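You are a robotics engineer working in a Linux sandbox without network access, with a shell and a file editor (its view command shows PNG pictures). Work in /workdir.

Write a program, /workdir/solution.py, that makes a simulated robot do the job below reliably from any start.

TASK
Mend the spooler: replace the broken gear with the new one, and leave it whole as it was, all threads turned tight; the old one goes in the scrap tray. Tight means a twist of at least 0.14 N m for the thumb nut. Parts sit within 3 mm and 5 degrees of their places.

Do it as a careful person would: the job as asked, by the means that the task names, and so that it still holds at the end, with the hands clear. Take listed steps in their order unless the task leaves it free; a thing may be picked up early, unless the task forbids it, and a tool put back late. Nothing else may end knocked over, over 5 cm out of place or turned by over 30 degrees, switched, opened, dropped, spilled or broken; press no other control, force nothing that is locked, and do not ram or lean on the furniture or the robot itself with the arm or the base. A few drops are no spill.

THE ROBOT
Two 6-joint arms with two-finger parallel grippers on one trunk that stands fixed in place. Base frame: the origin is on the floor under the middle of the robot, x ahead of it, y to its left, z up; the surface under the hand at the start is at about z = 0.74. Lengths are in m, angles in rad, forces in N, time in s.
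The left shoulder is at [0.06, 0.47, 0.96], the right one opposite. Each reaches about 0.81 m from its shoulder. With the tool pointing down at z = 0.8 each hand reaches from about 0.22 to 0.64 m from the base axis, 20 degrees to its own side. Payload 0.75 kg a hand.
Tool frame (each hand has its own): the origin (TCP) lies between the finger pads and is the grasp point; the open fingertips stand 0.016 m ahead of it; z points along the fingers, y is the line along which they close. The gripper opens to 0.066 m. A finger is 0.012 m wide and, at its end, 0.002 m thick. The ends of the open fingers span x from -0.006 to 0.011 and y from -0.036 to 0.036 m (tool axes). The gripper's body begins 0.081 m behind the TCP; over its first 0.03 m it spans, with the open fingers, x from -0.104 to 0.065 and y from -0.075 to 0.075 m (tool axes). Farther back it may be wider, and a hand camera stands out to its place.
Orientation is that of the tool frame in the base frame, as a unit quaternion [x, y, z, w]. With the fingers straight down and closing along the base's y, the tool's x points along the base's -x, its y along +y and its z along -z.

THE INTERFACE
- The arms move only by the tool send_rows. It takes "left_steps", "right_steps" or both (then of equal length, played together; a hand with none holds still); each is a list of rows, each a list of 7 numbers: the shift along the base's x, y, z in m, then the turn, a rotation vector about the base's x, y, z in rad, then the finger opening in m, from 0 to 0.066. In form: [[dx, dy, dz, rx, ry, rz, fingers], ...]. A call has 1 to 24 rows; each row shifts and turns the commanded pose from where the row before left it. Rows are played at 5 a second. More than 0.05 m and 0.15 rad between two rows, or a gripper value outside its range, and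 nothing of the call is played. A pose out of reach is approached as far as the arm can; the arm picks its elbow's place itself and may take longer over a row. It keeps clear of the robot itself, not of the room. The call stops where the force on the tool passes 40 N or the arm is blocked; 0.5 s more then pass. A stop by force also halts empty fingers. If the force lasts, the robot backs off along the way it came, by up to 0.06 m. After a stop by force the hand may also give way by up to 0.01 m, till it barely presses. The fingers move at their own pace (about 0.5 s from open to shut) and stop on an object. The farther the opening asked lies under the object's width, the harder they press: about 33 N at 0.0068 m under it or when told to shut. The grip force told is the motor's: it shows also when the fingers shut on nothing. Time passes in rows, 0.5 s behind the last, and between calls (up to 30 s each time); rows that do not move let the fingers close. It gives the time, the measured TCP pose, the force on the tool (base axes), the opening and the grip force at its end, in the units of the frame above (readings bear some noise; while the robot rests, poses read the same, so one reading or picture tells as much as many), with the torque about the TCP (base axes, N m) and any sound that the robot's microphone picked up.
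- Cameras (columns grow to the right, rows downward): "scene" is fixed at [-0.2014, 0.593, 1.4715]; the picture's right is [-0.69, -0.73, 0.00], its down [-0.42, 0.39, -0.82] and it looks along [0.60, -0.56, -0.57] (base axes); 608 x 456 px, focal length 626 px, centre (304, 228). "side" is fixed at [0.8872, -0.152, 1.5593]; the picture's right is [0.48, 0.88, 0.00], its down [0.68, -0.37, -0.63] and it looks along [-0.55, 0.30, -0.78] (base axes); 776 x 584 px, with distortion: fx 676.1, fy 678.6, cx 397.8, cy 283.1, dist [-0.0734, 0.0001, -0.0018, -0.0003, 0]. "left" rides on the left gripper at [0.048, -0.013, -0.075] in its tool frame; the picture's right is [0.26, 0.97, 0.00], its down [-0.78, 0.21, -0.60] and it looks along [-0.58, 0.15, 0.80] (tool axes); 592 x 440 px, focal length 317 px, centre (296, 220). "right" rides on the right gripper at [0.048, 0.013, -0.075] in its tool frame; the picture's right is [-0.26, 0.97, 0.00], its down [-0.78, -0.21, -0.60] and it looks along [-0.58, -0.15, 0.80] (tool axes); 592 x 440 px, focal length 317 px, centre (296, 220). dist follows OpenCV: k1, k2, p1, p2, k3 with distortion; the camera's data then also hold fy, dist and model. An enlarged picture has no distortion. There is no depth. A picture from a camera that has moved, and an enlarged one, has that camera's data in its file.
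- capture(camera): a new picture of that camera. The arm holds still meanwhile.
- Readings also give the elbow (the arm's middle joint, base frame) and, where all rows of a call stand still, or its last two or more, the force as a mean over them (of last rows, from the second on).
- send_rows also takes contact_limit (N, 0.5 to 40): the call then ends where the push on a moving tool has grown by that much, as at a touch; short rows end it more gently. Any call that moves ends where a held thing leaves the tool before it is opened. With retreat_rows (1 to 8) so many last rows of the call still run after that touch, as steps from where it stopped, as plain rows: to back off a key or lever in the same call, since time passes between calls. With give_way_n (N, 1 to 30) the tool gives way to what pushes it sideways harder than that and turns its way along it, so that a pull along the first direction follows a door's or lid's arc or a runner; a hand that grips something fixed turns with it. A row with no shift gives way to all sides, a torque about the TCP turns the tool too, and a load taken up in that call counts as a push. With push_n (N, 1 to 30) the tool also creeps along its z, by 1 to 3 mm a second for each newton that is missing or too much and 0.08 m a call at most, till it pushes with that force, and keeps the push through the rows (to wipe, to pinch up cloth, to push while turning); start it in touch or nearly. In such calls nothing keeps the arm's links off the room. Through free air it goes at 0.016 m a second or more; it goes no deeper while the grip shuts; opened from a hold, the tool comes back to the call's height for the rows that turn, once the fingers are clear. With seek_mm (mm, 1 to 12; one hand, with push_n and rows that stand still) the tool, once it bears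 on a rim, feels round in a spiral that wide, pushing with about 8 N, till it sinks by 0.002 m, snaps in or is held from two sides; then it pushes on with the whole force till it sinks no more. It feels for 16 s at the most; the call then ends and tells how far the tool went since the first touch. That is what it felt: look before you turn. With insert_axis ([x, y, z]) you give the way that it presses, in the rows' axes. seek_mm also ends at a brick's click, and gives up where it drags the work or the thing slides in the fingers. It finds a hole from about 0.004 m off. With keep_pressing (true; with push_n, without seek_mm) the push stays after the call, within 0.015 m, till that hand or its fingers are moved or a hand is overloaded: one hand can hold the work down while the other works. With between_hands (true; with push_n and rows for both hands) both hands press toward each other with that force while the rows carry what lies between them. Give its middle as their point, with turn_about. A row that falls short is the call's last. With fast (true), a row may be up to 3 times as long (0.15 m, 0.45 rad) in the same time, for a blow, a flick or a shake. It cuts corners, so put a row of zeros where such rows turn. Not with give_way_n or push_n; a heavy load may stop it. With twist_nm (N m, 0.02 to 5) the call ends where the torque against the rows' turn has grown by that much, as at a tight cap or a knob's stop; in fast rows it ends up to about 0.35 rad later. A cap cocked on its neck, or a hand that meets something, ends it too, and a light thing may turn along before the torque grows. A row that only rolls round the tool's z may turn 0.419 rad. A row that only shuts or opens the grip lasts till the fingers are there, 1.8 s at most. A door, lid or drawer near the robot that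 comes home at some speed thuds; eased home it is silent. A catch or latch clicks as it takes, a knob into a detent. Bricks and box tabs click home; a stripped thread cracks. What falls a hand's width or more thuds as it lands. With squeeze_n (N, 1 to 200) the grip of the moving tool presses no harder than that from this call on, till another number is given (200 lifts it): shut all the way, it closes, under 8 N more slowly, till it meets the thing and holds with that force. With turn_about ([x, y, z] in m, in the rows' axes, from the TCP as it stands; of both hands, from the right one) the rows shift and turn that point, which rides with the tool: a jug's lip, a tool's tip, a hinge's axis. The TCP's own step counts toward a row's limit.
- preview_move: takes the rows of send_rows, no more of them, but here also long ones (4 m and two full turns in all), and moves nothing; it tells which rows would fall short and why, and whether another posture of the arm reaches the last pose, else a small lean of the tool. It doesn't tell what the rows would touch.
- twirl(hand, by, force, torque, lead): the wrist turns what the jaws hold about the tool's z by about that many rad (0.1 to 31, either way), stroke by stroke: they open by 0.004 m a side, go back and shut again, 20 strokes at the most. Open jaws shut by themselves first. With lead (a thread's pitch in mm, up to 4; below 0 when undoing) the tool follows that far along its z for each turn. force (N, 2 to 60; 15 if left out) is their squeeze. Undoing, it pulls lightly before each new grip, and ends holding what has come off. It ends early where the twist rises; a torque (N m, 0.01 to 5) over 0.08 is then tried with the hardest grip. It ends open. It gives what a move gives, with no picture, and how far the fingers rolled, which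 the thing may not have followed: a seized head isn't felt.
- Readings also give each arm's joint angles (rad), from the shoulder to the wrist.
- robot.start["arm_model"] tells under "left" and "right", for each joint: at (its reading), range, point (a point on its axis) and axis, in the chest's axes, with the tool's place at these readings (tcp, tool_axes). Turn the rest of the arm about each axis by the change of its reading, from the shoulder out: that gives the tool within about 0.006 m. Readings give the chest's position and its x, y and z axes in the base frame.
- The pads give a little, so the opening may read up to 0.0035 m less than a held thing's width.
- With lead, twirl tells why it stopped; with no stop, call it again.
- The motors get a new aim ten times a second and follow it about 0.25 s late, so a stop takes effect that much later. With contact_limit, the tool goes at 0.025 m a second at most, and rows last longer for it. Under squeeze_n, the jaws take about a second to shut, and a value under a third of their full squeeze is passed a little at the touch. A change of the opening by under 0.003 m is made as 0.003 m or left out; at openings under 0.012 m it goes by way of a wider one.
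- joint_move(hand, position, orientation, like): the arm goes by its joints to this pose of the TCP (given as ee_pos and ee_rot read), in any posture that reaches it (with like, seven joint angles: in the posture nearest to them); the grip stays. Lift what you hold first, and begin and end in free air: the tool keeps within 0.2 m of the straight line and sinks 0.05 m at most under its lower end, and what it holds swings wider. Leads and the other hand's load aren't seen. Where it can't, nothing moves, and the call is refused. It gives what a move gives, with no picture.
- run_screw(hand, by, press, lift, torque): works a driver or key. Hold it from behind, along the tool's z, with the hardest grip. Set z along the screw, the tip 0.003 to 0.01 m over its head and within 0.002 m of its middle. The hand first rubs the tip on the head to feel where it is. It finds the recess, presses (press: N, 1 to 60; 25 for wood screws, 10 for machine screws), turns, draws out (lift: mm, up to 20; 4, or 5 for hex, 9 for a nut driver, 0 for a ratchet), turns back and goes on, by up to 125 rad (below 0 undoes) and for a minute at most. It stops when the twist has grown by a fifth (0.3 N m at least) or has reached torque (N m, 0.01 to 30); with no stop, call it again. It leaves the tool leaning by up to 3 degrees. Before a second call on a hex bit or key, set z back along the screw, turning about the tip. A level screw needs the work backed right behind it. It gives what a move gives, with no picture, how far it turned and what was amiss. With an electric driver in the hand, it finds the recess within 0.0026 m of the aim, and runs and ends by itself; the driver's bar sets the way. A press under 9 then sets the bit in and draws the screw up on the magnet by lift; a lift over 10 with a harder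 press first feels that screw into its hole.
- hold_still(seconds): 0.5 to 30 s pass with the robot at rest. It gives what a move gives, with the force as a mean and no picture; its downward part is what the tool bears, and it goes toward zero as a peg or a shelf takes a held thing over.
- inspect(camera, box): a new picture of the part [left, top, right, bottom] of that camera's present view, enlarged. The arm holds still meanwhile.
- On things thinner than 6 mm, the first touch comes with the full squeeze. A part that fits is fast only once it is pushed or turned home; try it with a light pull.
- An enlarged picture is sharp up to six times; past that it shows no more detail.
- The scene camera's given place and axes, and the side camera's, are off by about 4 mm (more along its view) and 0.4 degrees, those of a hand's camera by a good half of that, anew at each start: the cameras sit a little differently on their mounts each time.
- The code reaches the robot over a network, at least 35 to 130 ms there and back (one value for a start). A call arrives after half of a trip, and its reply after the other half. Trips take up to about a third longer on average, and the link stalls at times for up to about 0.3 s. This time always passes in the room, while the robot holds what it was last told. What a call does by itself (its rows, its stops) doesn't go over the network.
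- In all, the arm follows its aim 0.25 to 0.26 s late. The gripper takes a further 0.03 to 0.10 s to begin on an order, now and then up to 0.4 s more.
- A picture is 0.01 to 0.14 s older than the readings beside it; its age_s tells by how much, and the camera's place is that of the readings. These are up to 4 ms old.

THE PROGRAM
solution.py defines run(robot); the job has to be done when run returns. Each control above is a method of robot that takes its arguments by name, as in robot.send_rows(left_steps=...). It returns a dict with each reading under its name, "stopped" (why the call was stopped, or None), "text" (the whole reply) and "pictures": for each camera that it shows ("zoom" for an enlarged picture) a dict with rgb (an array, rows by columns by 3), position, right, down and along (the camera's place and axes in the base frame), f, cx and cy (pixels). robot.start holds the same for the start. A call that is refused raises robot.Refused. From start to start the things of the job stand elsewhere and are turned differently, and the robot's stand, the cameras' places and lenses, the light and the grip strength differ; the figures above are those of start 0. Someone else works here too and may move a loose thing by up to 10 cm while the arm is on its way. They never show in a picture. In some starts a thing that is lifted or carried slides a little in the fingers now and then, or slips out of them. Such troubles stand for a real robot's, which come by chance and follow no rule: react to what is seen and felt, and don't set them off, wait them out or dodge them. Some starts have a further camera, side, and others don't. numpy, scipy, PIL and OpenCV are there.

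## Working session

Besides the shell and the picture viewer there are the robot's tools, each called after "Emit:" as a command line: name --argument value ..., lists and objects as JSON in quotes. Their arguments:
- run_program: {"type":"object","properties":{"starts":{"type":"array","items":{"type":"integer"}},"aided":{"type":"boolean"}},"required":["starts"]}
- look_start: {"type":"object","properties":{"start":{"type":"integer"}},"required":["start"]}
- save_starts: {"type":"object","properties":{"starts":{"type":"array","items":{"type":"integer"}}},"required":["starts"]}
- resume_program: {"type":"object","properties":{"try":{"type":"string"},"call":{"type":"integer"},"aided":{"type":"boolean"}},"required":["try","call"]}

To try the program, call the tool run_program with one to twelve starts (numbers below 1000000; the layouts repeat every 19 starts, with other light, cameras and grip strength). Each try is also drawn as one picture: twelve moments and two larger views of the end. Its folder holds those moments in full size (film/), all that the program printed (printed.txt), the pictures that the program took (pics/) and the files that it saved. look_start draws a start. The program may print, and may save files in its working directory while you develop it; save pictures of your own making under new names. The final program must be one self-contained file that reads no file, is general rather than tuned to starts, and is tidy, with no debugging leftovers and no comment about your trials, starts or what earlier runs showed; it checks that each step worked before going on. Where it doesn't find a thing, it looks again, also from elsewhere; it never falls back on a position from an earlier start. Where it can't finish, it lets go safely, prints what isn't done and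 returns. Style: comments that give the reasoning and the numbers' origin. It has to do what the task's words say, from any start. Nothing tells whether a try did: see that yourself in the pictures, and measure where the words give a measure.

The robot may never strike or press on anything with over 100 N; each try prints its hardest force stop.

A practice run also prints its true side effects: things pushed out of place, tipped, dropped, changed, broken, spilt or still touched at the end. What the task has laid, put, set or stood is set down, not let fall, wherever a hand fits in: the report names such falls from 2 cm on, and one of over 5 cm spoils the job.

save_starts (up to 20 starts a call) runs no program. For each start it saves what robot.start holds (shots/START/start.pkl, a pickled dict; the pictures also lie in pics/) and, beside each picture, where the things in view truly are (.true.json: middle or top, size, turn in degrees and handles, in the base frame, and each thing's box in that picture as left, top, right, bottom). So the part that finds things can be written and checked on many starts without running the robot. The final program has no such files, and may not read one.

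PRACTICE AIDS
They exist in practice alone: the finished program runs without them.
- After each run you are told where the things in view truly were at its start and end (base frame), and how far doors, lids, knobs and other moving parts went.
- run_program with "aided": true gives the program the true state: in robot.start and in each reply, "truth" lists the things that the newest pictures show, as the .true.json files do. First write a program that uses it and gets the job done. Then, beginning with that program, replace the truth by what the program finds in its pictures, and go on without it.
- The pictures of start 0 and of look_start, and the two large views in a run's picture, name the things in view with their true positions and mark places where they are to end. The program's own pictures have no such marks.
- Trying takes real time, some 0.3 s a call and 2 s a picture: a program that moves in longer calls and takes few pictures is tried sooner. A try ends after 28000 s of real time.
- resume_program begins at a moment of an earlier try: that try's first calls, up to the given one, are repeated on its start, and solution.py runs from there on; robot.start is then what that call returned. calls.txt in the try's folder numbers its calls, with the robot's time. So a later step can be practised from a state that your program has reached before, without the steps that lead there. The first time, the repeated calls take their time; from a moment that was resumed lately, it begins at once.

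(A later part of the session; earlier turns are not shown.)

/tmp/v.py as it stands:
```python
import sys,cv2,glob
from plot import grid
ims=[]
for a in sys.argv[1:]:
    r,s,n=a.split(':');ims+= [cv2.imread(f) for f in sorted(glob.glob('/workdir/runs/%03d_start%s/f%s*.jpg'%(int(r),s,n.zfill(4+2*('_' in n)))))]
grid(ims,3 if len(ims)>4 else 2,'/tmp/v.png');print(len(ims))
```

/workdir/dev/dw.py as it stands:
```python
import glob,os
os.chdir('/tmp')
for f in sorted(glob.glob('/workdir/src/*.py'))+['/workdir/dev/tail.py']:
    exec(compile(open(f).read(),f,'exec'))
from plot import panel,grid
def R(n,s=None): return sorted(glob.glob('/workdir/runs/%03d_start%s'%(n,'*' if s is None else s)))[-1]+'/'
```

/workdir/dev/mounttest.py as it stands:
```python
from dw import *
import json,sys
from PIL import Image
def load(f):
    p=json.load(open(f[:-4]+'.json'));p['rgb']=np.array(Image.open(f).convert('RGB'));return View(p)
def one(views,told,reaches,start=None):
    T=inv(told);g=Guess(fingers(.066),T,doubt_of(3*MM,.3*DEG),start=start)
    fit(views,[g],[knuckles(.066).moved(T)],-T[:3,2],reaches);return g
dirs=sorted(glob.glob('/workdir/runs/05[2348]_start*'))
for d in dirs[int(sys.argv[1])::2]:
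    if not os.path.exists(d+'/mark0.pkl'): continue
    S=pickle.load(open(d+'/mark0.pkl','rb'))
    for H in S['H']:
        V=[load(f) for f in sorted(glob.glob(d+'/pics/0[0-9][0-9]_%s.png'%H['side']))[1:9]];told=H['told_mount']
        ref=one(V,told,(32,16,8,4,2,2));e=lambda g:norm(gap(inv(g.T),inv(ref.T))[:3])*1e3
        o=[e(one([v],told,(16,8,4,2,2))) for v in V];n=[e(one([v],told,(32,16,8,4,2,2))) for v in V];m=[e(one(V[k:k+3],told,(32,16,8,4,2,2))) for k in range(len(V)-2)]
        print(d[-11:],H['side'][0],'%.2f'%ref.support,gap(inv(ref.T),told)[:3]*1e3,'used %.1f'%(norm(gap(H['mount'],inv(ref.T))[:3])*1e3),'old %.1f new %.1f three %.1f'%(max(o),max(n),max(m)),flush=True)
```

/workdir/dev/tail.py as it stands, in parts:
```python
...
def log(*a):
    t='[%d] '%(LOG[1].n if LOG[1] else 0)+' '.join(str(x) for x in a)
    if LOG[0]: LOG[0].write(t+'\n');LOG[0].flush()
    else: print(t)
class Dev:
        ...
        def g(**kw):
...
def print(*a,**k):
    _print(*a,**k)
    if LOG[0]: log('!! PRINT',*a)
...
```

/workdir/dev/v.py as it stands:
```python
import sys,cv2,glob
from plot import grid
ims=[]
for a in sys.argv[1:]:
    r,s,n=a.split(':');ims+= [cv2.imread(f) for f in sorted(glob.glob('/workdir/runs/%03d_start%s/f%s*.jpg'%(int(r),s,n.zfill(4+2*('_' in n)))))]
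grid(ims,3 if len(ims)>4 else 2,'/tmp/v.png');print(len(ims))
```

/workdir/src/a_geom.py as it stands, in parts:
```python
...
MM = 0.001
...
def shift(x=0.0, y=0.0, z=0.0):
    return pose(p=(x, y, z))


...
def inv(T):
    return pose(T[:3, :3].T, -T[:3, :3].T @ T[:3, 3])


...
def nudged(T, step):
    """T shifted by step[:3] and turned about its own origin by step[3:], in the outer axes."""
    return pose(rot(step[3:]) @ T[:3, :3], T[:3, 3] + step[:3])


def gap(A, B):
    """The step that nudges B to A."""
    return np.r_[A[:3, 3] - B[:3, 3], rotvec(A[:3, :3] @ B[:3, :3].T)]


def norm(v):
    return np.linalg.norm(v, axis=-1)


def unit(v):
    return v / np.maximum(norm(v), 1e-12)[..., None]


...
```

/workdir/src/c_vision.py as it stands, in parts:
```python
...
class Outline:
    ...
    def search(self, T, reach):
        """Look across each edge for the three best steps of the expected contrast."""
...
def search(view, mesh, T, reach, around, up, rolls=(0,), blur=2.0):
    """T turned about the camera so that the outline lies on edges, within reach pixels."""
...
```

```bash
cd /workdir && cat > dev/mounttest2.py <<'EOF'
exec(open('/workdir/dev/mounttest.py').read().split("dirs=")[0])
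dirs=sorted(glob.glob('/workdir/runs/05[2348]_start*'));rng=np.random.default_rng(int(sys.argv[1]));E=[]
for d in dirs[int(sys.argv[1])::2]:
    S=pickle.load(open(d+'/mark0.pkl','rb'))
    for H in S['H']:
        V=[load(f) for f in sorted(glob.glob(d+'/pics/0[0-9][0-9]_%s.png'%H['side']))[1:9]]
        ref=one(V,H['told_mount'],(32,16,8,4,2,2));e=lambda g:norm(gap(inv(g.T),inv(ref.T))[:3])*1e3
        for k in range(3):
            told=nudged(inv(ref.T),np.r_[unit(rng.normal(0,1,3))*rng.uniform(5,10)*MM,0,0,0]);T=inv(told)
            ms=lambda W,re:max((one(W,told,re,T@shift(z=z*MM)) for z in (0,-5,5)),key=lambda g:g.count)
            E.append([e(one(V[:1],told,(16,8,4,2,2))),e(one(V[:1],told,(32,16,8,4,2,2))),e(one(V[:4],told,(32,16,8,4,2,2))),e(ms(V[:4],(32,16,8,4,2,2))),e(ms(V[:4],(16,8,4,2,2)))])
E=np.array(E);print(len(E),(E>1.5).sum(0),np.sort(E,0)[-3:].T)
EOF
(dev/py dev/mounttest2.py 0 > /tmp/s0.txt 2>&1 & dev/py dev/mounttest2.py 1 > /tmp/s1.txt 2>&1; wait); cat /tmp/s0.txt /tmp/s1.txt
```

```text
144 [65  3  0  0 45] [[11.5 11.7 12.6]
 [ 5.   8.7  9.2]
 [ 0.1  0.1  0.2]
 [ 0.1  0.1  0.2]
 [13.  14.  15.4]]
144 [65  1  1  1 53] [[12.2 12.3 12.4]
 [ 0.1  0.1  4.6]
 [ 0.1  0.1  9.2]
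 [ 0.1  0.1  9.2]
 [15.5 15.5 15.6]]
```

```bash
cd /workdir && sed -i 's/E.append(.*/E.append([e(one(V[:4],told,r)) for r in ((32,16,8,4,2,2),(48,24,12,6,3,2),(40,40,20,10,4,2,2))])/; s/uniform(5,10)/uniform(7,12)/' dev/mounttest2.py && (dev/py dev/mounttest2.py 0 > /tmp/s0.txt 2>&1 & dev/py dev/mounttest2.py 1 > /tmp/s1.txt 2>&1; wait); cat /tmp/s0.txt /tmp/s1.txt
```

```text
144 [11  1  1] [[13.9 15.2 17.2]
 [ 0.2  0.2 14.3]
 [ 0.2  0.2 17.5]]
144 [11  0  0] [[ 9.5 10.5 14. ]
 [ 0.1  0.1  0.1]
 [ 0.1  0.1  0.1]]
```

```bash
cd /workdir && dev/py dev/v.py 58:67:563 58:67:568 58:67:563_1 58:67:568_1 && ls -la /tmp/v.png
```

```text
6
-rw-r--r-- 1 agent agent 2045614 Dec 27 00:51 /tmp/v.png
```

View /tmp/v.png

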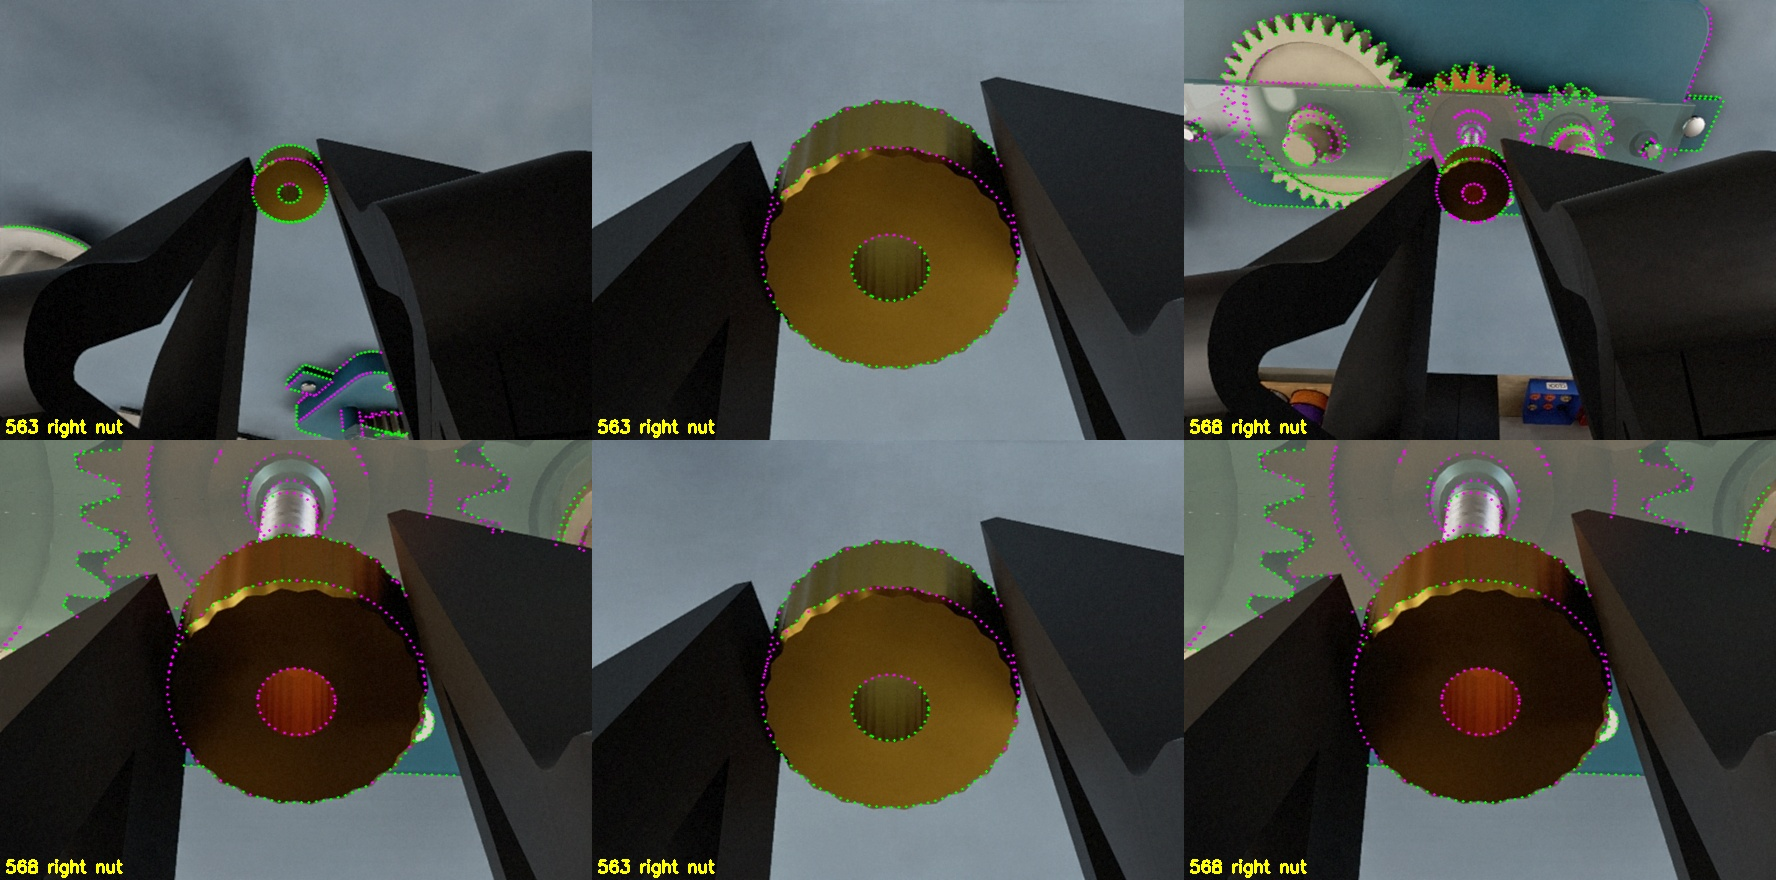

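```bash
cd /workdir && cat > dev/pecks.py <<'EOF'
import re,glob,sys,collections
import numpy as np
rows=[];regr=[]
for f in sorted(glob.glob('/workdir/runs/%s_start*/log.txt'%sys.argv[1])):
    step=-1;cur=None;s=None;cnt=collections.Counter();S={}
    for l in open(f,errors='ignore'):
        m=re.search(r'=== STEP (\d)',l)
        if m: step=int(m[1]);cur=None
        m=re.search(r'plan (\w+) \w+ \[[^]]*\] hd \S+ lean (\d+) s(\S+) c\d+ (->)?',l)
        if m and step in(2,7) and m[1]=='nut' and (step==2 or not m[4]): S.setdefault(step,float(m[3]))
        if m and not m[4] and step>=5: cur=[m[1],float(m[3]),0,f[14:25],[]]
        if cur and 'advance left' in l: cur[2]+=1;cur[4].append(np.hypot(*map(float,re.search(r'xy \[ *(\S+) +(\S+) *\]',l).groups())))
        if cur and ('press F' in l): rows.append(cur);cur=None
        if step in(2,7):
            cnt['grips']+='grip w' in l;cnt['retry']+='PRINT Trying again: the fingers' in l
    if S: regr.append((max(S.values()),cnt['grips'],cnt['retry']))
for part in ('nut','new','cover','crank','cone'):
    for lo,hi in ((0,.53),(.53,.565),(.565,.585),(.585,.597),(.597,1)):
        r=[x for x in rows if x[0]==part and lo<=x[1]<hi]
        if r: print(part,lo,hi,len(r),'pecks',sorted(x[2] for x in r),'xy %.1f'%np.mean([v for x in r for v in x[4]]))
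for lo,hi in ((0,.53),(.53,.565),(.565,.585),(.585,.597),(.597,1)):
    r=[x for x in regr if lo<=x[0]<hi]
    if r: print(lo,hi,len(r),'grips',sum(x[1] for x in r),'retries',sorted(x[2] for x in r))
EOF
dev/py dev/pecks.py "05[2348]"
```

```text
nut 0 0.53 12 pecks [1, 1, 1, 1, 1, 1, 1, 1, 2, 2, 3, 6] xy 1.3
nut 0.53 0.565 6 pecks [1, 1, 1, 2, 2, 3] xy 0.8
nut 0.565 0.585 11 pecks [1, 1, 1, 1, 1, 1, 1, 1, 2, 3, 4] xy 1.0
nut 0.585 0.597 3 pecks [1, 1, 2] xy 0.9
nut 0.597 1 6 pecks [1, 1, 1, 1, 1, 6] xy 1.0
new 0 0.53 11 pecks [1, 1, 1, 1, 1, 1, 1, 1, 1, 2, 2] xy 0.6
new 0.53 0.565 16 pecks [1, 1, 1, 1, 1, 1, 1, 1, 1, 1, 1, 1, 1, 1, 1, 2] xy 0.5
new 0.565 0.585 8 pecks [1, 1, 1, 1, 1, 1, 2, 2] xy 0.7
new 0.585 0.597 7 pecks [1, 1, 1, 1, 1, 1, 1] xy 0.4
cover 0 0.53 12 pecks [1, 1, 1, 1, 1, 1, 1, 1, 1, 1, 1, 4] xy 0.6
cover 0.53 0.565 19 pecks [1, 1, 1, 1, 1, 1, 1, 1, 1, 1, 1, 1, 1, 1, 1, 1, 1, 1, 4] xy 0.7
cover 0.565 0.585 7 pecks [1, 1, 1, 1, 1, 1, 1] xy 0.6
cover 0.585 0.597 7 pecks [1, 1, 1, 1, 1, 1, 1] xy 0.6
crank 0 0.53 19 pecks [1, 1, 1, 1, 1, 1, 1, 1, 1, 1, 1, 1, 1, 1, 2, 2, 2, 2, 4] xy 0.6
crank 0.53 0.565 14 pecks [1, 1, 1, 1, 1, 1, 1, 1, 1, 1, 2, 2, 3, 4] xy 0.8
crank 0.565 0.585 4 pecks [1, 1, 1, 1] xy 0.8
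crank 0.585 0.597 3 pecks [1, 1, 2] xy 0.8
cone 0 0.53 4 pecks [1, 1, 1, 2] xy 1.4
cone 0.53 0.565 15 pecks [1, 1, 1, 1, 1, 1, 1, 1, 1, 1, 1, 1, 2, 4, 4] xy 1.3
cone 0.565 0.585 15 pecks [1, 1, 1, 1, 1, 1, 1, 1, 1, 1, 1, 1, 1, 1, 2] xy 1.2
cone 0.585 0.597 1 pecks [1] xy 0.6
0 0.53 12 grips 197 retries [0, 0, 0, 0, 0, 0, 0, 0, 0, 0, 0, 1]
0.53 0.565 7 grips 105 retries [0, 0, 0, 0, 0, 1, 20]
0.565 0.585 11 grips 179 retries [0, 0, 0, 0, 0, 0, 0, 0, 1, 1, 2]
0.585 0.597 4 grips 66 retries [0, 0, 0, 2]
0.597 1 9 grips 130 retries [0, 0, 1, 2, 2, 2, 3, 3, 4]
```

```bash
cd /workdir && wc -l src/*.py && cat src/h_job.py
```

```text
    96 src/a_geom.py
   116 src/b_mesh.py
   396 src/c_vision.py
   117 src/d_parts.py
   296 src/e_arm.py
   249 src/f_bench.py
   211 src/g_plan.py
   538 src/h_job.py
  2019 total


# ---------------------------------------------------------------- finding things

class Unfinished(Exception):
    """The job cannot be carried on."""


class Scout(Planner):
    # Places for looking over the table with the left hand, mirrored for the right: x, y, lean.
    # The fingers hide half of a picture, so it takes several to cover all that a hand can reach.
    STATIONS = ((0.30, 0.12, 10), (0.30, 0.10, -15), (0.32, 0.32, -15), (0.34, 0.30, 10))

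    located = False

    def station(self, hand, number, turn):
        x, y, lean = self.STATIONS[number]
        side = np.sign(hand.shoulder[1])
        return facing((x, side * y, self.B[2, 3] + 0.33), side * turn, lean * DEG)

    def begin(self):
        """Find the spooler, and by it the errors of both hands."""
        for hand in self.hands:
            hand.anchor(max(1.04 - hand.tool[2, 3], 10 * MM))
        for hand in self.hands:
            self.withdraw(hand)
        for hand in self.hands:
            for number in range(len(self.STATIONS)):
                self.travel(hand, self.station(hand, number, 0))
                if self.find_mount(hand):
                    break
            else:
                raise Unfinished(f"the {hand.side} camera does not show its fingers")
        self.find_spooler()
        for hand in self.hands:
            seen = 0
            for turn in np.array([0, 45, -45, 20, -20]) * DEG:
                if seen < 3:
                    self.travel(hand, self.viewpoint(hand, self.B[:3, 3] + 0.02 * UP, 0.19, turn))
                    seen += self.look(hand, reach=30 if seen else 70)
            if not seen:
                raise Retry(f"the {hand.side} camera does not show the spooler")
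        self.located = True
        return True

    def find_spooler(self):
        for turn in np.array([0, -30, 30]) * DEG:
            for hand in self.hands[::-1]:    # each by itself: their errors differ and are not known yet
                shots = []
                for number in range(len(self.STATIONS)):
                    self.travel(hand, self.station(hand, number, turn))
                    shots.append((hand.picture(), hand.camera, self.own_body(hand)))
                    score, B = Chart(shots, self.B[2, 3]).find(self.assembly(), np.arange(0, 360, 6) * DEG, 20)
                    if score > 0.28:
                        self.B = B
                        return
        raise Unfinished("the spooler was not found")

    def shot(self, hand, T):
        self.travel(hand, T, None if hand.held else OPEN)
        self.look(hand)
        held = [hand.held.mesh.moved(inv(hand.mount) @ hand.held.grip)] if hand.held else []
        return self.views[0], hand.camera, self.own_body(hand) + held

    def masked(self, shots):
        """The shots with all that is known on the table added to what hides."""
        return [(view, camera, hiding + [t.mesh.moved(inv(camera) @ self.place(t)) for t in self.placed()])
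                for view, camera, hiding in shots]

    def shots_of(self, point, distance, turns):
        hand = min(self.hands, key=lambda hand: norm(point - hand.shoulder) - 0.1 * (hand is self.active))
        return [self.shot(hand, self.viewpoint(hand, point, distance, turn * DEG)) for turn in turns]

    def proposals(self, thing, shots):
        """Ways in which a lost thing may lie, each with its slack: on the table or, if it has been
        handled, also on one of the other things or back on its seat."""
        tiers, found = [(Chart(self.masked(shots), self.B[2, 3], self.top), 0, True, LYING)], []
        if thing.last is not None and isinstance(thing, Part):
            chart, near = Chart(shots, self.B[2, 3], self.top), self.room() < 15 * MM
            tiers += [(chart, height * MM, near, FALLEN) for height in (5, 18, 32)]
            sunk = raised(thing.last, thing.seat[2, 3] - thing.last[2, 3])
            found += [(raised(T, thing.engaged * k / 2), FALLEN) for T in (thing.seat, sunk) for k in range(3)]
        for chart, height, allowed, slack in tiers:
            for rest in thing.rests:
                score, T = chart.find(thing.mesh.moved(rest), thing.turns(rest), 6, height, allowed)
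                T = inv(self.B) @ T
                if score > 0.2:
                    found.append((shift(*T[:2, 3], height) @ spin(z=yaw_of(T)) @ rest, slack))
        return found

    def judge(self, thing, T, slack, shots):
        """Fit a pose to one shot after the other, and then once more for the score: the number of
        outline points on edges, less the quarter that finds one by chance. Each shot's camera may
        be off by about 1.5 mm."""
        shake = np.diag(np.repeat([1.5 * MM, 0.7 * DEG], 3) ** 2)
        S, spread, fits = self.B @ T, np.linalg.inv(doubt_from(slack, np.eye(3))), []
        for view, camera, hiding in shots * 2:
            R = np.kron(np.eye(2), camera[:3, :3])
            fits.append(Guess(thing.mesh, inv(camera) @ S, R.T @ np.linalg.inv(spread + shake) @ R))
            fit([view], fits[-1:], hiding, camera[2, :3], (10, 5, 3, 2))
            if fits[-1].seen:
                S, spread = camera @ fits[-1].T, R @ fits[-1].covariance @ R.T
        count, shown = np.sum([(g.count, g.shown) for g in fits[len(shots):]], 0)
        step = gap(inv(self.B) @ S, T) * (np.array(slack) >= 2)
        # Lying on the table is likelier than on something. An upturned nut has the outline of an
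        # upright one, and scores alike as either; an upright one scores 0.6 as much as upturned.
        favour = (1.15 if slack == LYING else 1) * (1.3 if thing is self.nut and T[2, 2] < -0.9 else 1)
        return (count - shown / 4) * favour, count / max(shown, 1), nudged(T, step), slack

    def pick_out(self, thing, shots):
        """Seek a lost thing in these shots, and make sure of it and of its pose from nearby."""
        def ranked(shots, more=()):
            masked = self.masked(shots)
            judged = [self.judge(thing, T, slack, masked) for T, slack in (*self.proposals(thing, shots), *more)]
            return sorted((j for j in judged if j[0] > 0), key=lambda j: -j[0])

        visited = []
        for _, _, T, slack in ranked(shots):
            point = apply(self.B @ T, thing.middle)
            if len(visited) < 2 and all(norm(point - other) > 0.04 for other in visited):
                visited.append(point)
                close = self.shots_of(point, 0.09 + thing.radius, (0, 60))
                for score, support, T, slack in ranked(close, [(T, slack)])[:1]:
                    # Among the spooler's many edges, a shape that is not there scores up to 50.
                    if support > 0.3 and score > (15 if slack == LYING else 30 if support > 0.5 else 70):
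                        thing.T = thing.last = T
                        thing.slack = LYING if slack == LYING else FREE
                        return

    def find_leaflet(self, shots):
        """It is only in the way, so its colour is enough: paper, with table before and beside it.
        It stands behind the spooler, if at all; the floor beside the table has its colour too."""
        points, colours, _ = top_view(leaflet(60))
        beside = [(20 * MM, y * MM, 0) for y in (-250, -230, 230, 250)] * 4
        before = [(-12 * MM, y * MM, 0) for y in range(-200, 201, 12)]
        behind = (abs(Chart.GRID - self.B[:2, 3] - (0.16, 0)) < (0.13, 0.25)).all(-1)
        pattern, turns = (points, colours, np.array(beside + before)), np.arange(-30, 31, 2) * DEG
        score, T = Chart(self.masked(shots), self.B[2, 3]).scan(pattern, turns, behind)[0]
        if score > 0.3:
            self.leaflet.T = inv(self.B) @ T

    def find_lost(self, things=None):
        """Find what is lost: first near where it was, then all over the table."""
        def missing():
            return [thing for thing in self.lost() if thing in (things or self.things)]

        for thing in missing():
            if thing.last is not None:
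                point = apply(self.B @ thing.last, thing.middle) * (1, 1, 0) + self.B[2, 3] * UP
                self.pick_out(thing, self.shots_of(point, 0.25, (0, 60, -60)))
        for turn in np.array([0, -35, 35]) * DEG:
            if missing():
                hands = sorted(self.hands, key=lambda hand: hand is not self.active)
                shots = [self.shot(hand, self.station(hand, number, turn))
                         for hand in hands for number in range(len(self.STATIONS))]
                if self.bare is None:
                    self.find_leaflet(shots)
                    self.bare, self.top = Chart(self.masked(shots), self.B[2, 3]).table()
                for thing in missing():
                    self.pick_out(thing, shots)
        if missing():
            raise Unfinished("not found: the " + ", the ".join(thing.name for thing in missing()))


# ---------------------------------------------------------------- the job

class Mechanic(Scout):
    STROKE = 2.6    # the roll joint ends at 3.05 rad either way
    LEAD = 1 * MM   # the nut has an M6 thread

    def persist(self, attempt, stock):
        """Repeat an attempt till it tells of success. Whatever goes wrong, the next one starts from
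        what is then seen and felt; with stock, whatever has gone missing is found first."""
        troubled = False
        for _ in range(20):
            try:
                if troubled:
                    self.recover()
                troubled = False
                if stock and self.located:
                    self.take_stock()
                if attempt():
                    return
            except (Retry, self.robot.Refused) as trouble:
                print("Trying again:", trouble)
                troubled = True
        raise Unfinished("too many attempts have failed")

    def bring(self, part, aims, finish):
        """Take a part to one of the poses that aims() lists with their costs, and finish there.
        Where no grip serves both ends, the part is set down between and taken anew."""
        targets = aims()[0]
        if not len(targets):
            raise Unfinished(f"no place is free for the {part.name}")
        onward = apply(self.B, targets[0][:3, 3])
        if part.T is not None:
            choice = self.plan(part, *aims()) or self.relay(part, onward)
            if not choice:
                raise Unfinished(f"no grip reaches the {part.name}")
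            self.pick(choice[0], part, choice[1])
            self.take_stock()
        choice = self.plan(part, *aims())
        if choice and finish(choice[0], part, choice[2]):
            return True
        if self.active.held:
            relay = self.relay(part, onward)
            if not relay:
                raise Unfinished(f"no place to set down the {part.name}")
            self.lay(relay[0], part, relay[2])
            if choice:    # it would not go on: it may have been misjudged from the first, so seek it anew
                part.T = None
        return False

    def take_stock(self):
        """With a part in hand, only the tray is worth a search."""
        carried = self.active and self.active.held
        if not carried or carried is self.old:
            self.find_lost([self.tray] if carried else None)
        if self.nut.T is not None and self.nut.slack == FREE and self.on_stud():
            self.nut.T, self.nut.slack = raised(self.nut.seat, self.nut.T[2, 3] - self.nut.seat[2, 3]), THREADED

    def recover(self):
        """Back off upward, letting go of what is not carried."""
        hand = self.active
        if hand is None:
            return
        if hand.lost_hold():
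            part, hand.held = hand.held, None
            part.last = inv(self.B) @ hand.tool @ part.grip
        hand.relax()
        if not hand.held and hand.order == 0:
            hand.grip(hand.width + 14 * MM)
        rise = 30 * MM if hand.tool[2, 3] < self.B[2, 3] + 0.3 else -30 * MM    # unless it is high up already
        hand.go(hand.within_reach(raised(hand.tool, rise)), pace=6 * MM)
        hand.anchor(10 * MM)

    # -------- taking

    def pick(self, hand, part, grip):
        threaded = part is self.nut and self.on_stud()
        self.reach_for(hand, part, self.nut_grip(hand, self.STROKE) if threaded else grip)
        if threaded:
            self.unscrew(hand)
        else:
            hand.held, part.T = part, None
        rise = 8 * MM + (part.engaged if part.slack != LYING else 10 * MM)
        hand.go(hand.within_reach(raised(hand.tool, rise)), pace=4 * MM)
        self.look(hand, part)

    def reach_for(self, hand, part, grip):
        def goal(height):
            return raised(hand.within_reach(self.place(part) @ grip), height)

        part.hold = apply(grip, (2 * MM, 0, 11 * MM))
        self.travel(hand, goal(0) @ shift(z=-0.07), part.opening)
        self.sight(hand, part, 40)
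        hand.go(goal(18 * MM), pace=0.015)
        hand.settle(goal(18 * MM), across=1.5 * MM, height=3 * MM)
        self.sight(hand, part)
        self.close_on(hand, part, goal(0))

    def sight(self, hand, thing, reach=0):
        """Look at a thing that has to be there. A loose one that is farther off than the hands'
        errors explain counts as lost, for a fit that goes far may catch on the wrong edges."""
        before = thing.T
        seen = self.look(hand, thing, reach) or (thing.T is not None and self.look(hand, thing, 40))
        if thing.slack in (LYING, FREE):
            if not seen or norm(gap(thing.T, before)[:3]) > (15 if thing is self.tray else 8) * MM:
                thing.T = None
                raise Retry(f"the {thing.name} is not where it was")
        elif not seen and not self.guesses[self.plate].seen:
            raise Retry("the spooler does not show")

    def close_on(self, hand, part, T):
        left = hand.advance(T, step=3 * MM)
        if left > 2.5 * MM:
            raise Retry(f"the fingers met something on the way to the {part.name}")
        T = raised(T, max(left, 0))
        hand.settle(T, across=1 * MM, height=1.2 * MM, tries=8)
        if norm(gap(T, hand.tool)[:3]) > 3 * MM:
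            raise Retry(f"the fingers did not come to rest at the {part.name}")
        hand.relax()
        hand.grip(0)
        part.grip = inv(hand.tool) @ self.place(part)
        if abs(hand.width - part.width) > 5 * MM:
            part.T = None
            raise Retry(f"the fingers missed the {part.name}")

    # -------- setting down

    def carrying(self, hand, target, height):
        """The tool pose that holds the part this high over the target."""
        grip = hand.held.grip
        return raised(hand.within_reach(self.B @ target @ inv(grip), grip[:3, 3]), height)

    def let_go(self, hand, part, T, slack):
        hand.held, part.T, part.last, part.slack = None, T, T, slack
        hand.grip(part.width + 14 * MM)
        hand.relax()
        hand.go(hand.within_reach(raised(hand.tool, 28 * MM)), pace=5 * MM)

    def lay(self, hand, part, target):
        """Set the part down on the table, or in the tray."""
        goal = partial(self.carrying, hand, target)
        self.travel(hand, goal(20 * MM))
        self.look(hand, part)
        hand.settle(goal(8 * MM), part.grip[:3, 3], across=2 * MM, height=3 * MM)
        # Heights away from the spooler are good to a few mm, so the table is felt for.
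        if hand.advance(goal(-5 * MM), part.grip[:3, 3]) > 10 * MM:
            self.bare &= norm(Chart.GRID - apply(self.B @ target, part.middle)[:2]) > 0.04
            raise Retry(f"something lies where the {part.name} was to go")
        self.let_go(hand, part, target, LYING)
        self.sight(hand, part, 30)
        return True

    def park(self, part):
        if part.T is not None and part.slack == LYING:
            return True
        return self.bring(part, lambda: self.parking(part, part.rests[0], self.B[:3, 3]), self.lay)

    def scrap(self):
        old, tray = self.old, self.tray

        def in_tray():
            turns = np.arange(0, 360, 15) * DEG
            return np.array([tray.T @ shift(z=4 * MM) @ spin(z=turn) for turn in turns]), 0 * turns

        def lay_in(hand, _, target):
            planned = tray.T
            self.travel(hand, self.carrying(hand, target, 0) @ shift(z=-0.06))
            self.sight(hand, tray, 40)
            return self.lay(hand, old, tray.T @ inv(planned) @ target)

        def scrapped():
            return old.T is not None and tray.T is not None and \
                (abs(apply(inv(tray.T) @ old.T, old.middle)) < (0.028, 0.038, 0.014)).all()

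        if scrapped() or (self.bring(old, in_tray, lay_in) and scrapped()):
            self.things.remove(old)
        return old not in self.things

    # -------- putting together

    def insert(self, hand, part, target, depth=0.0):
        """Lower the part onto its pins or shaft, and tell whether it got within depth of the target.
        A bore catches from 1.3 mm off, about as far as friction scatters a small move. So the
        part is lowered gently, and where it meets a rim it is lifted and aimed anew."""
        goal = partial(self.carrying, hand, target)
        self.travel(hand, goal(part.engaged + 10 * MM))
        left, hand.snapped = part.engaged, False
        for peck in range(12):
            if peck % 3 == 0:
                self.look(hand, part)
                hand.settle(goal(left + 6 * MM), part.grip[:3, 3], height=2 * MM)
                self.look(hand, part)
            aside = shift(*(peck >= 4) * MM * np.array([np.cos(2.4 * peck), np.sin(2.4 * peck)]))
            hand.settle(aside @ goal(left + 4 * MM), part.grip[:3, 3], 0.6 * MM, 2 * MM, tries=3)
            left = hand.advance(aside @ goal(-1 * MM), part.grip[:3, 3]) - 1 * MM
            if left < depth + 2.5 * MM or hand.snapped:
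                return True
            hand.go(goal(left + 5 * MM), pressing=True)
        hand.go(goal(part.engaged + 10 * MM), pace=4 * MM)
        return False

    def sits(self, hand, part, target):
        """Judge by a fit that is free to find the part anywhere near."""
        seen = self.look(hand, part)
        if part.T is None or not seen:
            return False
        off = gap(part.T, target)
        if norm(off[:3]) > 2 * MM or norm(off[3:5]) > 2.5 * DEG or (part is self.crank and abs(off[5]) > 3.5 * DEG):
            return False
        part.T, part.slack = target, SEATED
        return True

    def seat(self, hand, part, target):
        if not self.insert(hand, part, target):
            return False
        # Crank and cone snap onto their shafts at about 15 N; at 26 N the fingers slide on them.
        snaps = part in (self.crank, self.cone)
        hand.press(22 if snaps else 4, part.grip[:3, 3])
        hand.relax()
        self.let_go(hand, part, target, FREE)
        return self.sits(hand, part, target) and (hand.snapped or not snaps)

    def mount(self, part):
        # A round part may go on in any turn, though the cone is best left as it was.
        count = 22 if part is self.new else 24 if part is self.cone else 1
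        turns = np.arange(count) * 2 * np.pi / count
        targets = np.array([part.seat @ spin(z=turn) for turn in turns]), 3.0 * (part is self.cone) * (turns > 0)
        return self.bring(part, lambda: targets, self.seat)

    # -------- the nut

    def mount_nut(self):
        nut, turns = self.nut, np.arange(0, 360, 15) * DEG
        targets = np.array([nut.seat @ spin(z=turn) for turn in turns]), 0 * turns
        if nut.T is None or nut.slack in (LYING, FREE):
            return self.bring(nut, lambda: targets, self.screw_on)
        choice = self.plan(nut, *targets)
        if choice and nut.slack == THREADED:    # an attempt was cut short with the nut on its stud
            self.reach_for(choice[0], nut, self.nut_grip(choice[0], -self.STROKE))
            return self.tighten(choice[0])
        if self.park(nut):    # it would not screw home: take it off, and see anew which way up it is
            nut.T = None
        return False

    def on_stud(self):
        return norm(self.nut.T[:2, 3]) < 2.5 * MM and lean_of(self.nut.T) < 12 * DEG

    def nut_grip(self, hand, winding):
        T = self.place(self.nut)
        upright = hand.within_reach(T @ self.nut.grips[0], (0, 0, 10 * MM))
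        return inv(T) @ hand.wound(upright, winding)

    def nut_height(self, hand):
        """How far the nut is above its seat."""
        T = inv(self.B) @ hand.tool @ self.nut.grip if hand.held else self.nut.T
        return T[2, 3] - self.nut.seat[2, 3]

    def turn_nut(self, hand, angle, **options):
        hand.roll(angle, **options)
        self.nut.T = self.nut.last = raised(self.nut.T, -self.LEAD * angle / (2 * np.pi))

    def regrip(self, hand, winding):
        """Let go of the nut on its stud, roll the wrist back and take it again. The arm may sink
        by some mm in a roll, so the fingertips are first lifted well clear of the cover."""
        nut = self.nut
        hand.relax()
        hand.grip(nut.opening)
        above = raised(self.place(nut) @ self.nut_grip(hand, hand.winding(hand.q)), 7 * MM)
        hand.settle(above, across=2.5 * MM, height=2 * MM)
        hand.relax()
        hand.roll(winding - hand.winding(hand.q))
        self.look(hand, nut)
        self.close_on(hand, nut, self.place(nut) @ self.nut_grip(hand, winding))

    def unscrew(self, hand):
        nut = self.nut
        nut.slack = THREADED
        for stroke in range(16):
            if stroke:
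                self.regrip(hand, self.STROKE)
            self.turn_nut(hand, -2 * self.STROKE)
            if self.nut_height(hand) > 5.9 * MM - 0.1 * MM * stroke:    # the thread lets go at about 6 mm
                # Pull lightly. The fingers may slide instead, so it is the picture that tells.
                risen = hand.advance(raised(hand.tool, 5 * MM), way=1) < 1.5 * MM
                hand.held, on_stud, nut.T = nut, nut.T, None
                seen = self.look(hand, nut)
                if (seen and self.nut_height(hand) > 8.5 * MM) or (risen and not seen):
                    return
                hand.held, nut.T = None, on_stud
        raise Retry("the thumb nut does not come off")

    def screw_on(self, hand, nut, target):
        if norm(nut.grip[:2, 3]) > 2 * MM or lean_of(DOWN @ nut.grip) > 4 * DEG:
            return False    # it would wobble as the tool rolls: set it down and take it anew
        target = inv(self.B) @ hand.wound(self.B @ target @ inv(nut.grip), -self.STROKE) @ nut.grip
        if not self.insert(hand, nut, target, 4.8 * MM):    # it rests 5 to 6 mm high on the thread's start
            return False
        nut.T, nut.slack, hand.held = raised(nut.seat, self.nut_height(hand)), THREADED, None
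        return self.tighten(hand)

    def tighten(self, hand):
        """A stroke lowers the nut by 0.8 mm, and pictures give its height to 0.5 mm. So it is run
        down in whole strokes to 1.6 mm, and from there on with an eye on the twist."""
        nut, idle = self.nut, []
        for stroke in range(14):
            if stroke:
                self.regrip(hand, -self.STROKE)
            if self.nut_height(hand) > 4 * MM:
                hand.relax()
                hand.press(4, nut.grip[:3, 3])    # a light push lets the thread catch
            if self.nut_height(hand) > 1.6 * MM:
                for _ in range(4):
                    self.turn_nut(hand, self.STROKE / 2, twist_nm=0.18)
                    idle.append(hand.twist)
            elif twist := self.turn_home(hand, np.median(idle or [0])):
                self.let_go(hand, nut, nut.T, THREADED)
                if self.look(hand, nut) and abs(self.nut_height(hand)) < 1.2 * MM:
                    nut.T, nut.slack = nut.seat, SEATED
                    print(f"The thumb nut is tight: it took a twist of {twist:.2f} N m.")
                    return True
                break
        nut.T, nut.slack = raised(nut.seat, max(self.nut_height(hand), 0)), SEATED
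        raise Retry("the thumb nut does not screw home")

    def turn_home(self, hand, idle):
        """One stroke in short pieces; gives the twist if the nut got tight, else None. Once it bears,
        the twist grows by about 0.35 N m a radian. 0.14 N m is asked; the rest covers friction and the
        reading's noise of 0.03. A weak grip slips earlier, and then a longer mean has to do."""
        twists = [0] * 10
        while hand.winding(hand.q) < self.STROKE:
            self.turn_nut(hand, 0.05 if max(twists[-2:]) > 0.1 else 0.2)
            twists.append(idle - hand.twist)
            if np.mean(twists[-3:]) > 0.25 or np.mean(twists[-10:]) > 0.2:
                return np.mean(twists[-3:])
        return None

    # -------- the whole

    def steps(self):
        """The leaflet's order backward as far as the gear, and forward again."""
        return ([("finding the spooler", self.begin)]
                + [(f"taking off the {part.name}", partial(self.park, part))
                   for part in (self.cone, self.crank, self.nut, self.cover)]
                + [("putting the broken gear in the scrap tray", self.scrap)]
                + [(f"putting on the {part.name}", self.mount_nut if part is self.nut else partial(self.mount, part))
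                   for part in (self.new, self.cover, self.nut, self.crank, self.cone)])

    def stand_down(self):
        """One attempt at setting down what is still in hand, and at getting the hand out of the way."""
        hand = self.active
        choice = hand and hand.held and self.relay(hand.held, self.B[:3, 3])
        if choice:
            self.lay(hand, hand.held, choice[2])
        elif hand and hand.held:    # no place is free: lower it where it is, till it bears on something
            hand.advance(raised(hand.tool, self.B[2, 3] - hand.tool[2, 3]), step=6 * MM)
            self.let_go(hand, hand.held, None, FREE)
        if hand:
            self.withdraw(hand)
        return True


def run(robot):
    mechanic = Mechanic(robot)
    steps = mechanic.steps()
    try:
        while steps:
            mechanic.persist(steps[0][1], stock=True)
            steps.pop(0)
        print("The spooler is mended.")
    except Unfinished as reason:
        print(f"Giving up: {reason}. Not done: {'; '.join(name for name, _ in steps)}.")
    try:
        mechanic.persist(mechanic.stand_down, stock=False)
    except Unfinished:
        print("The hand could not be taken clear.")
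```

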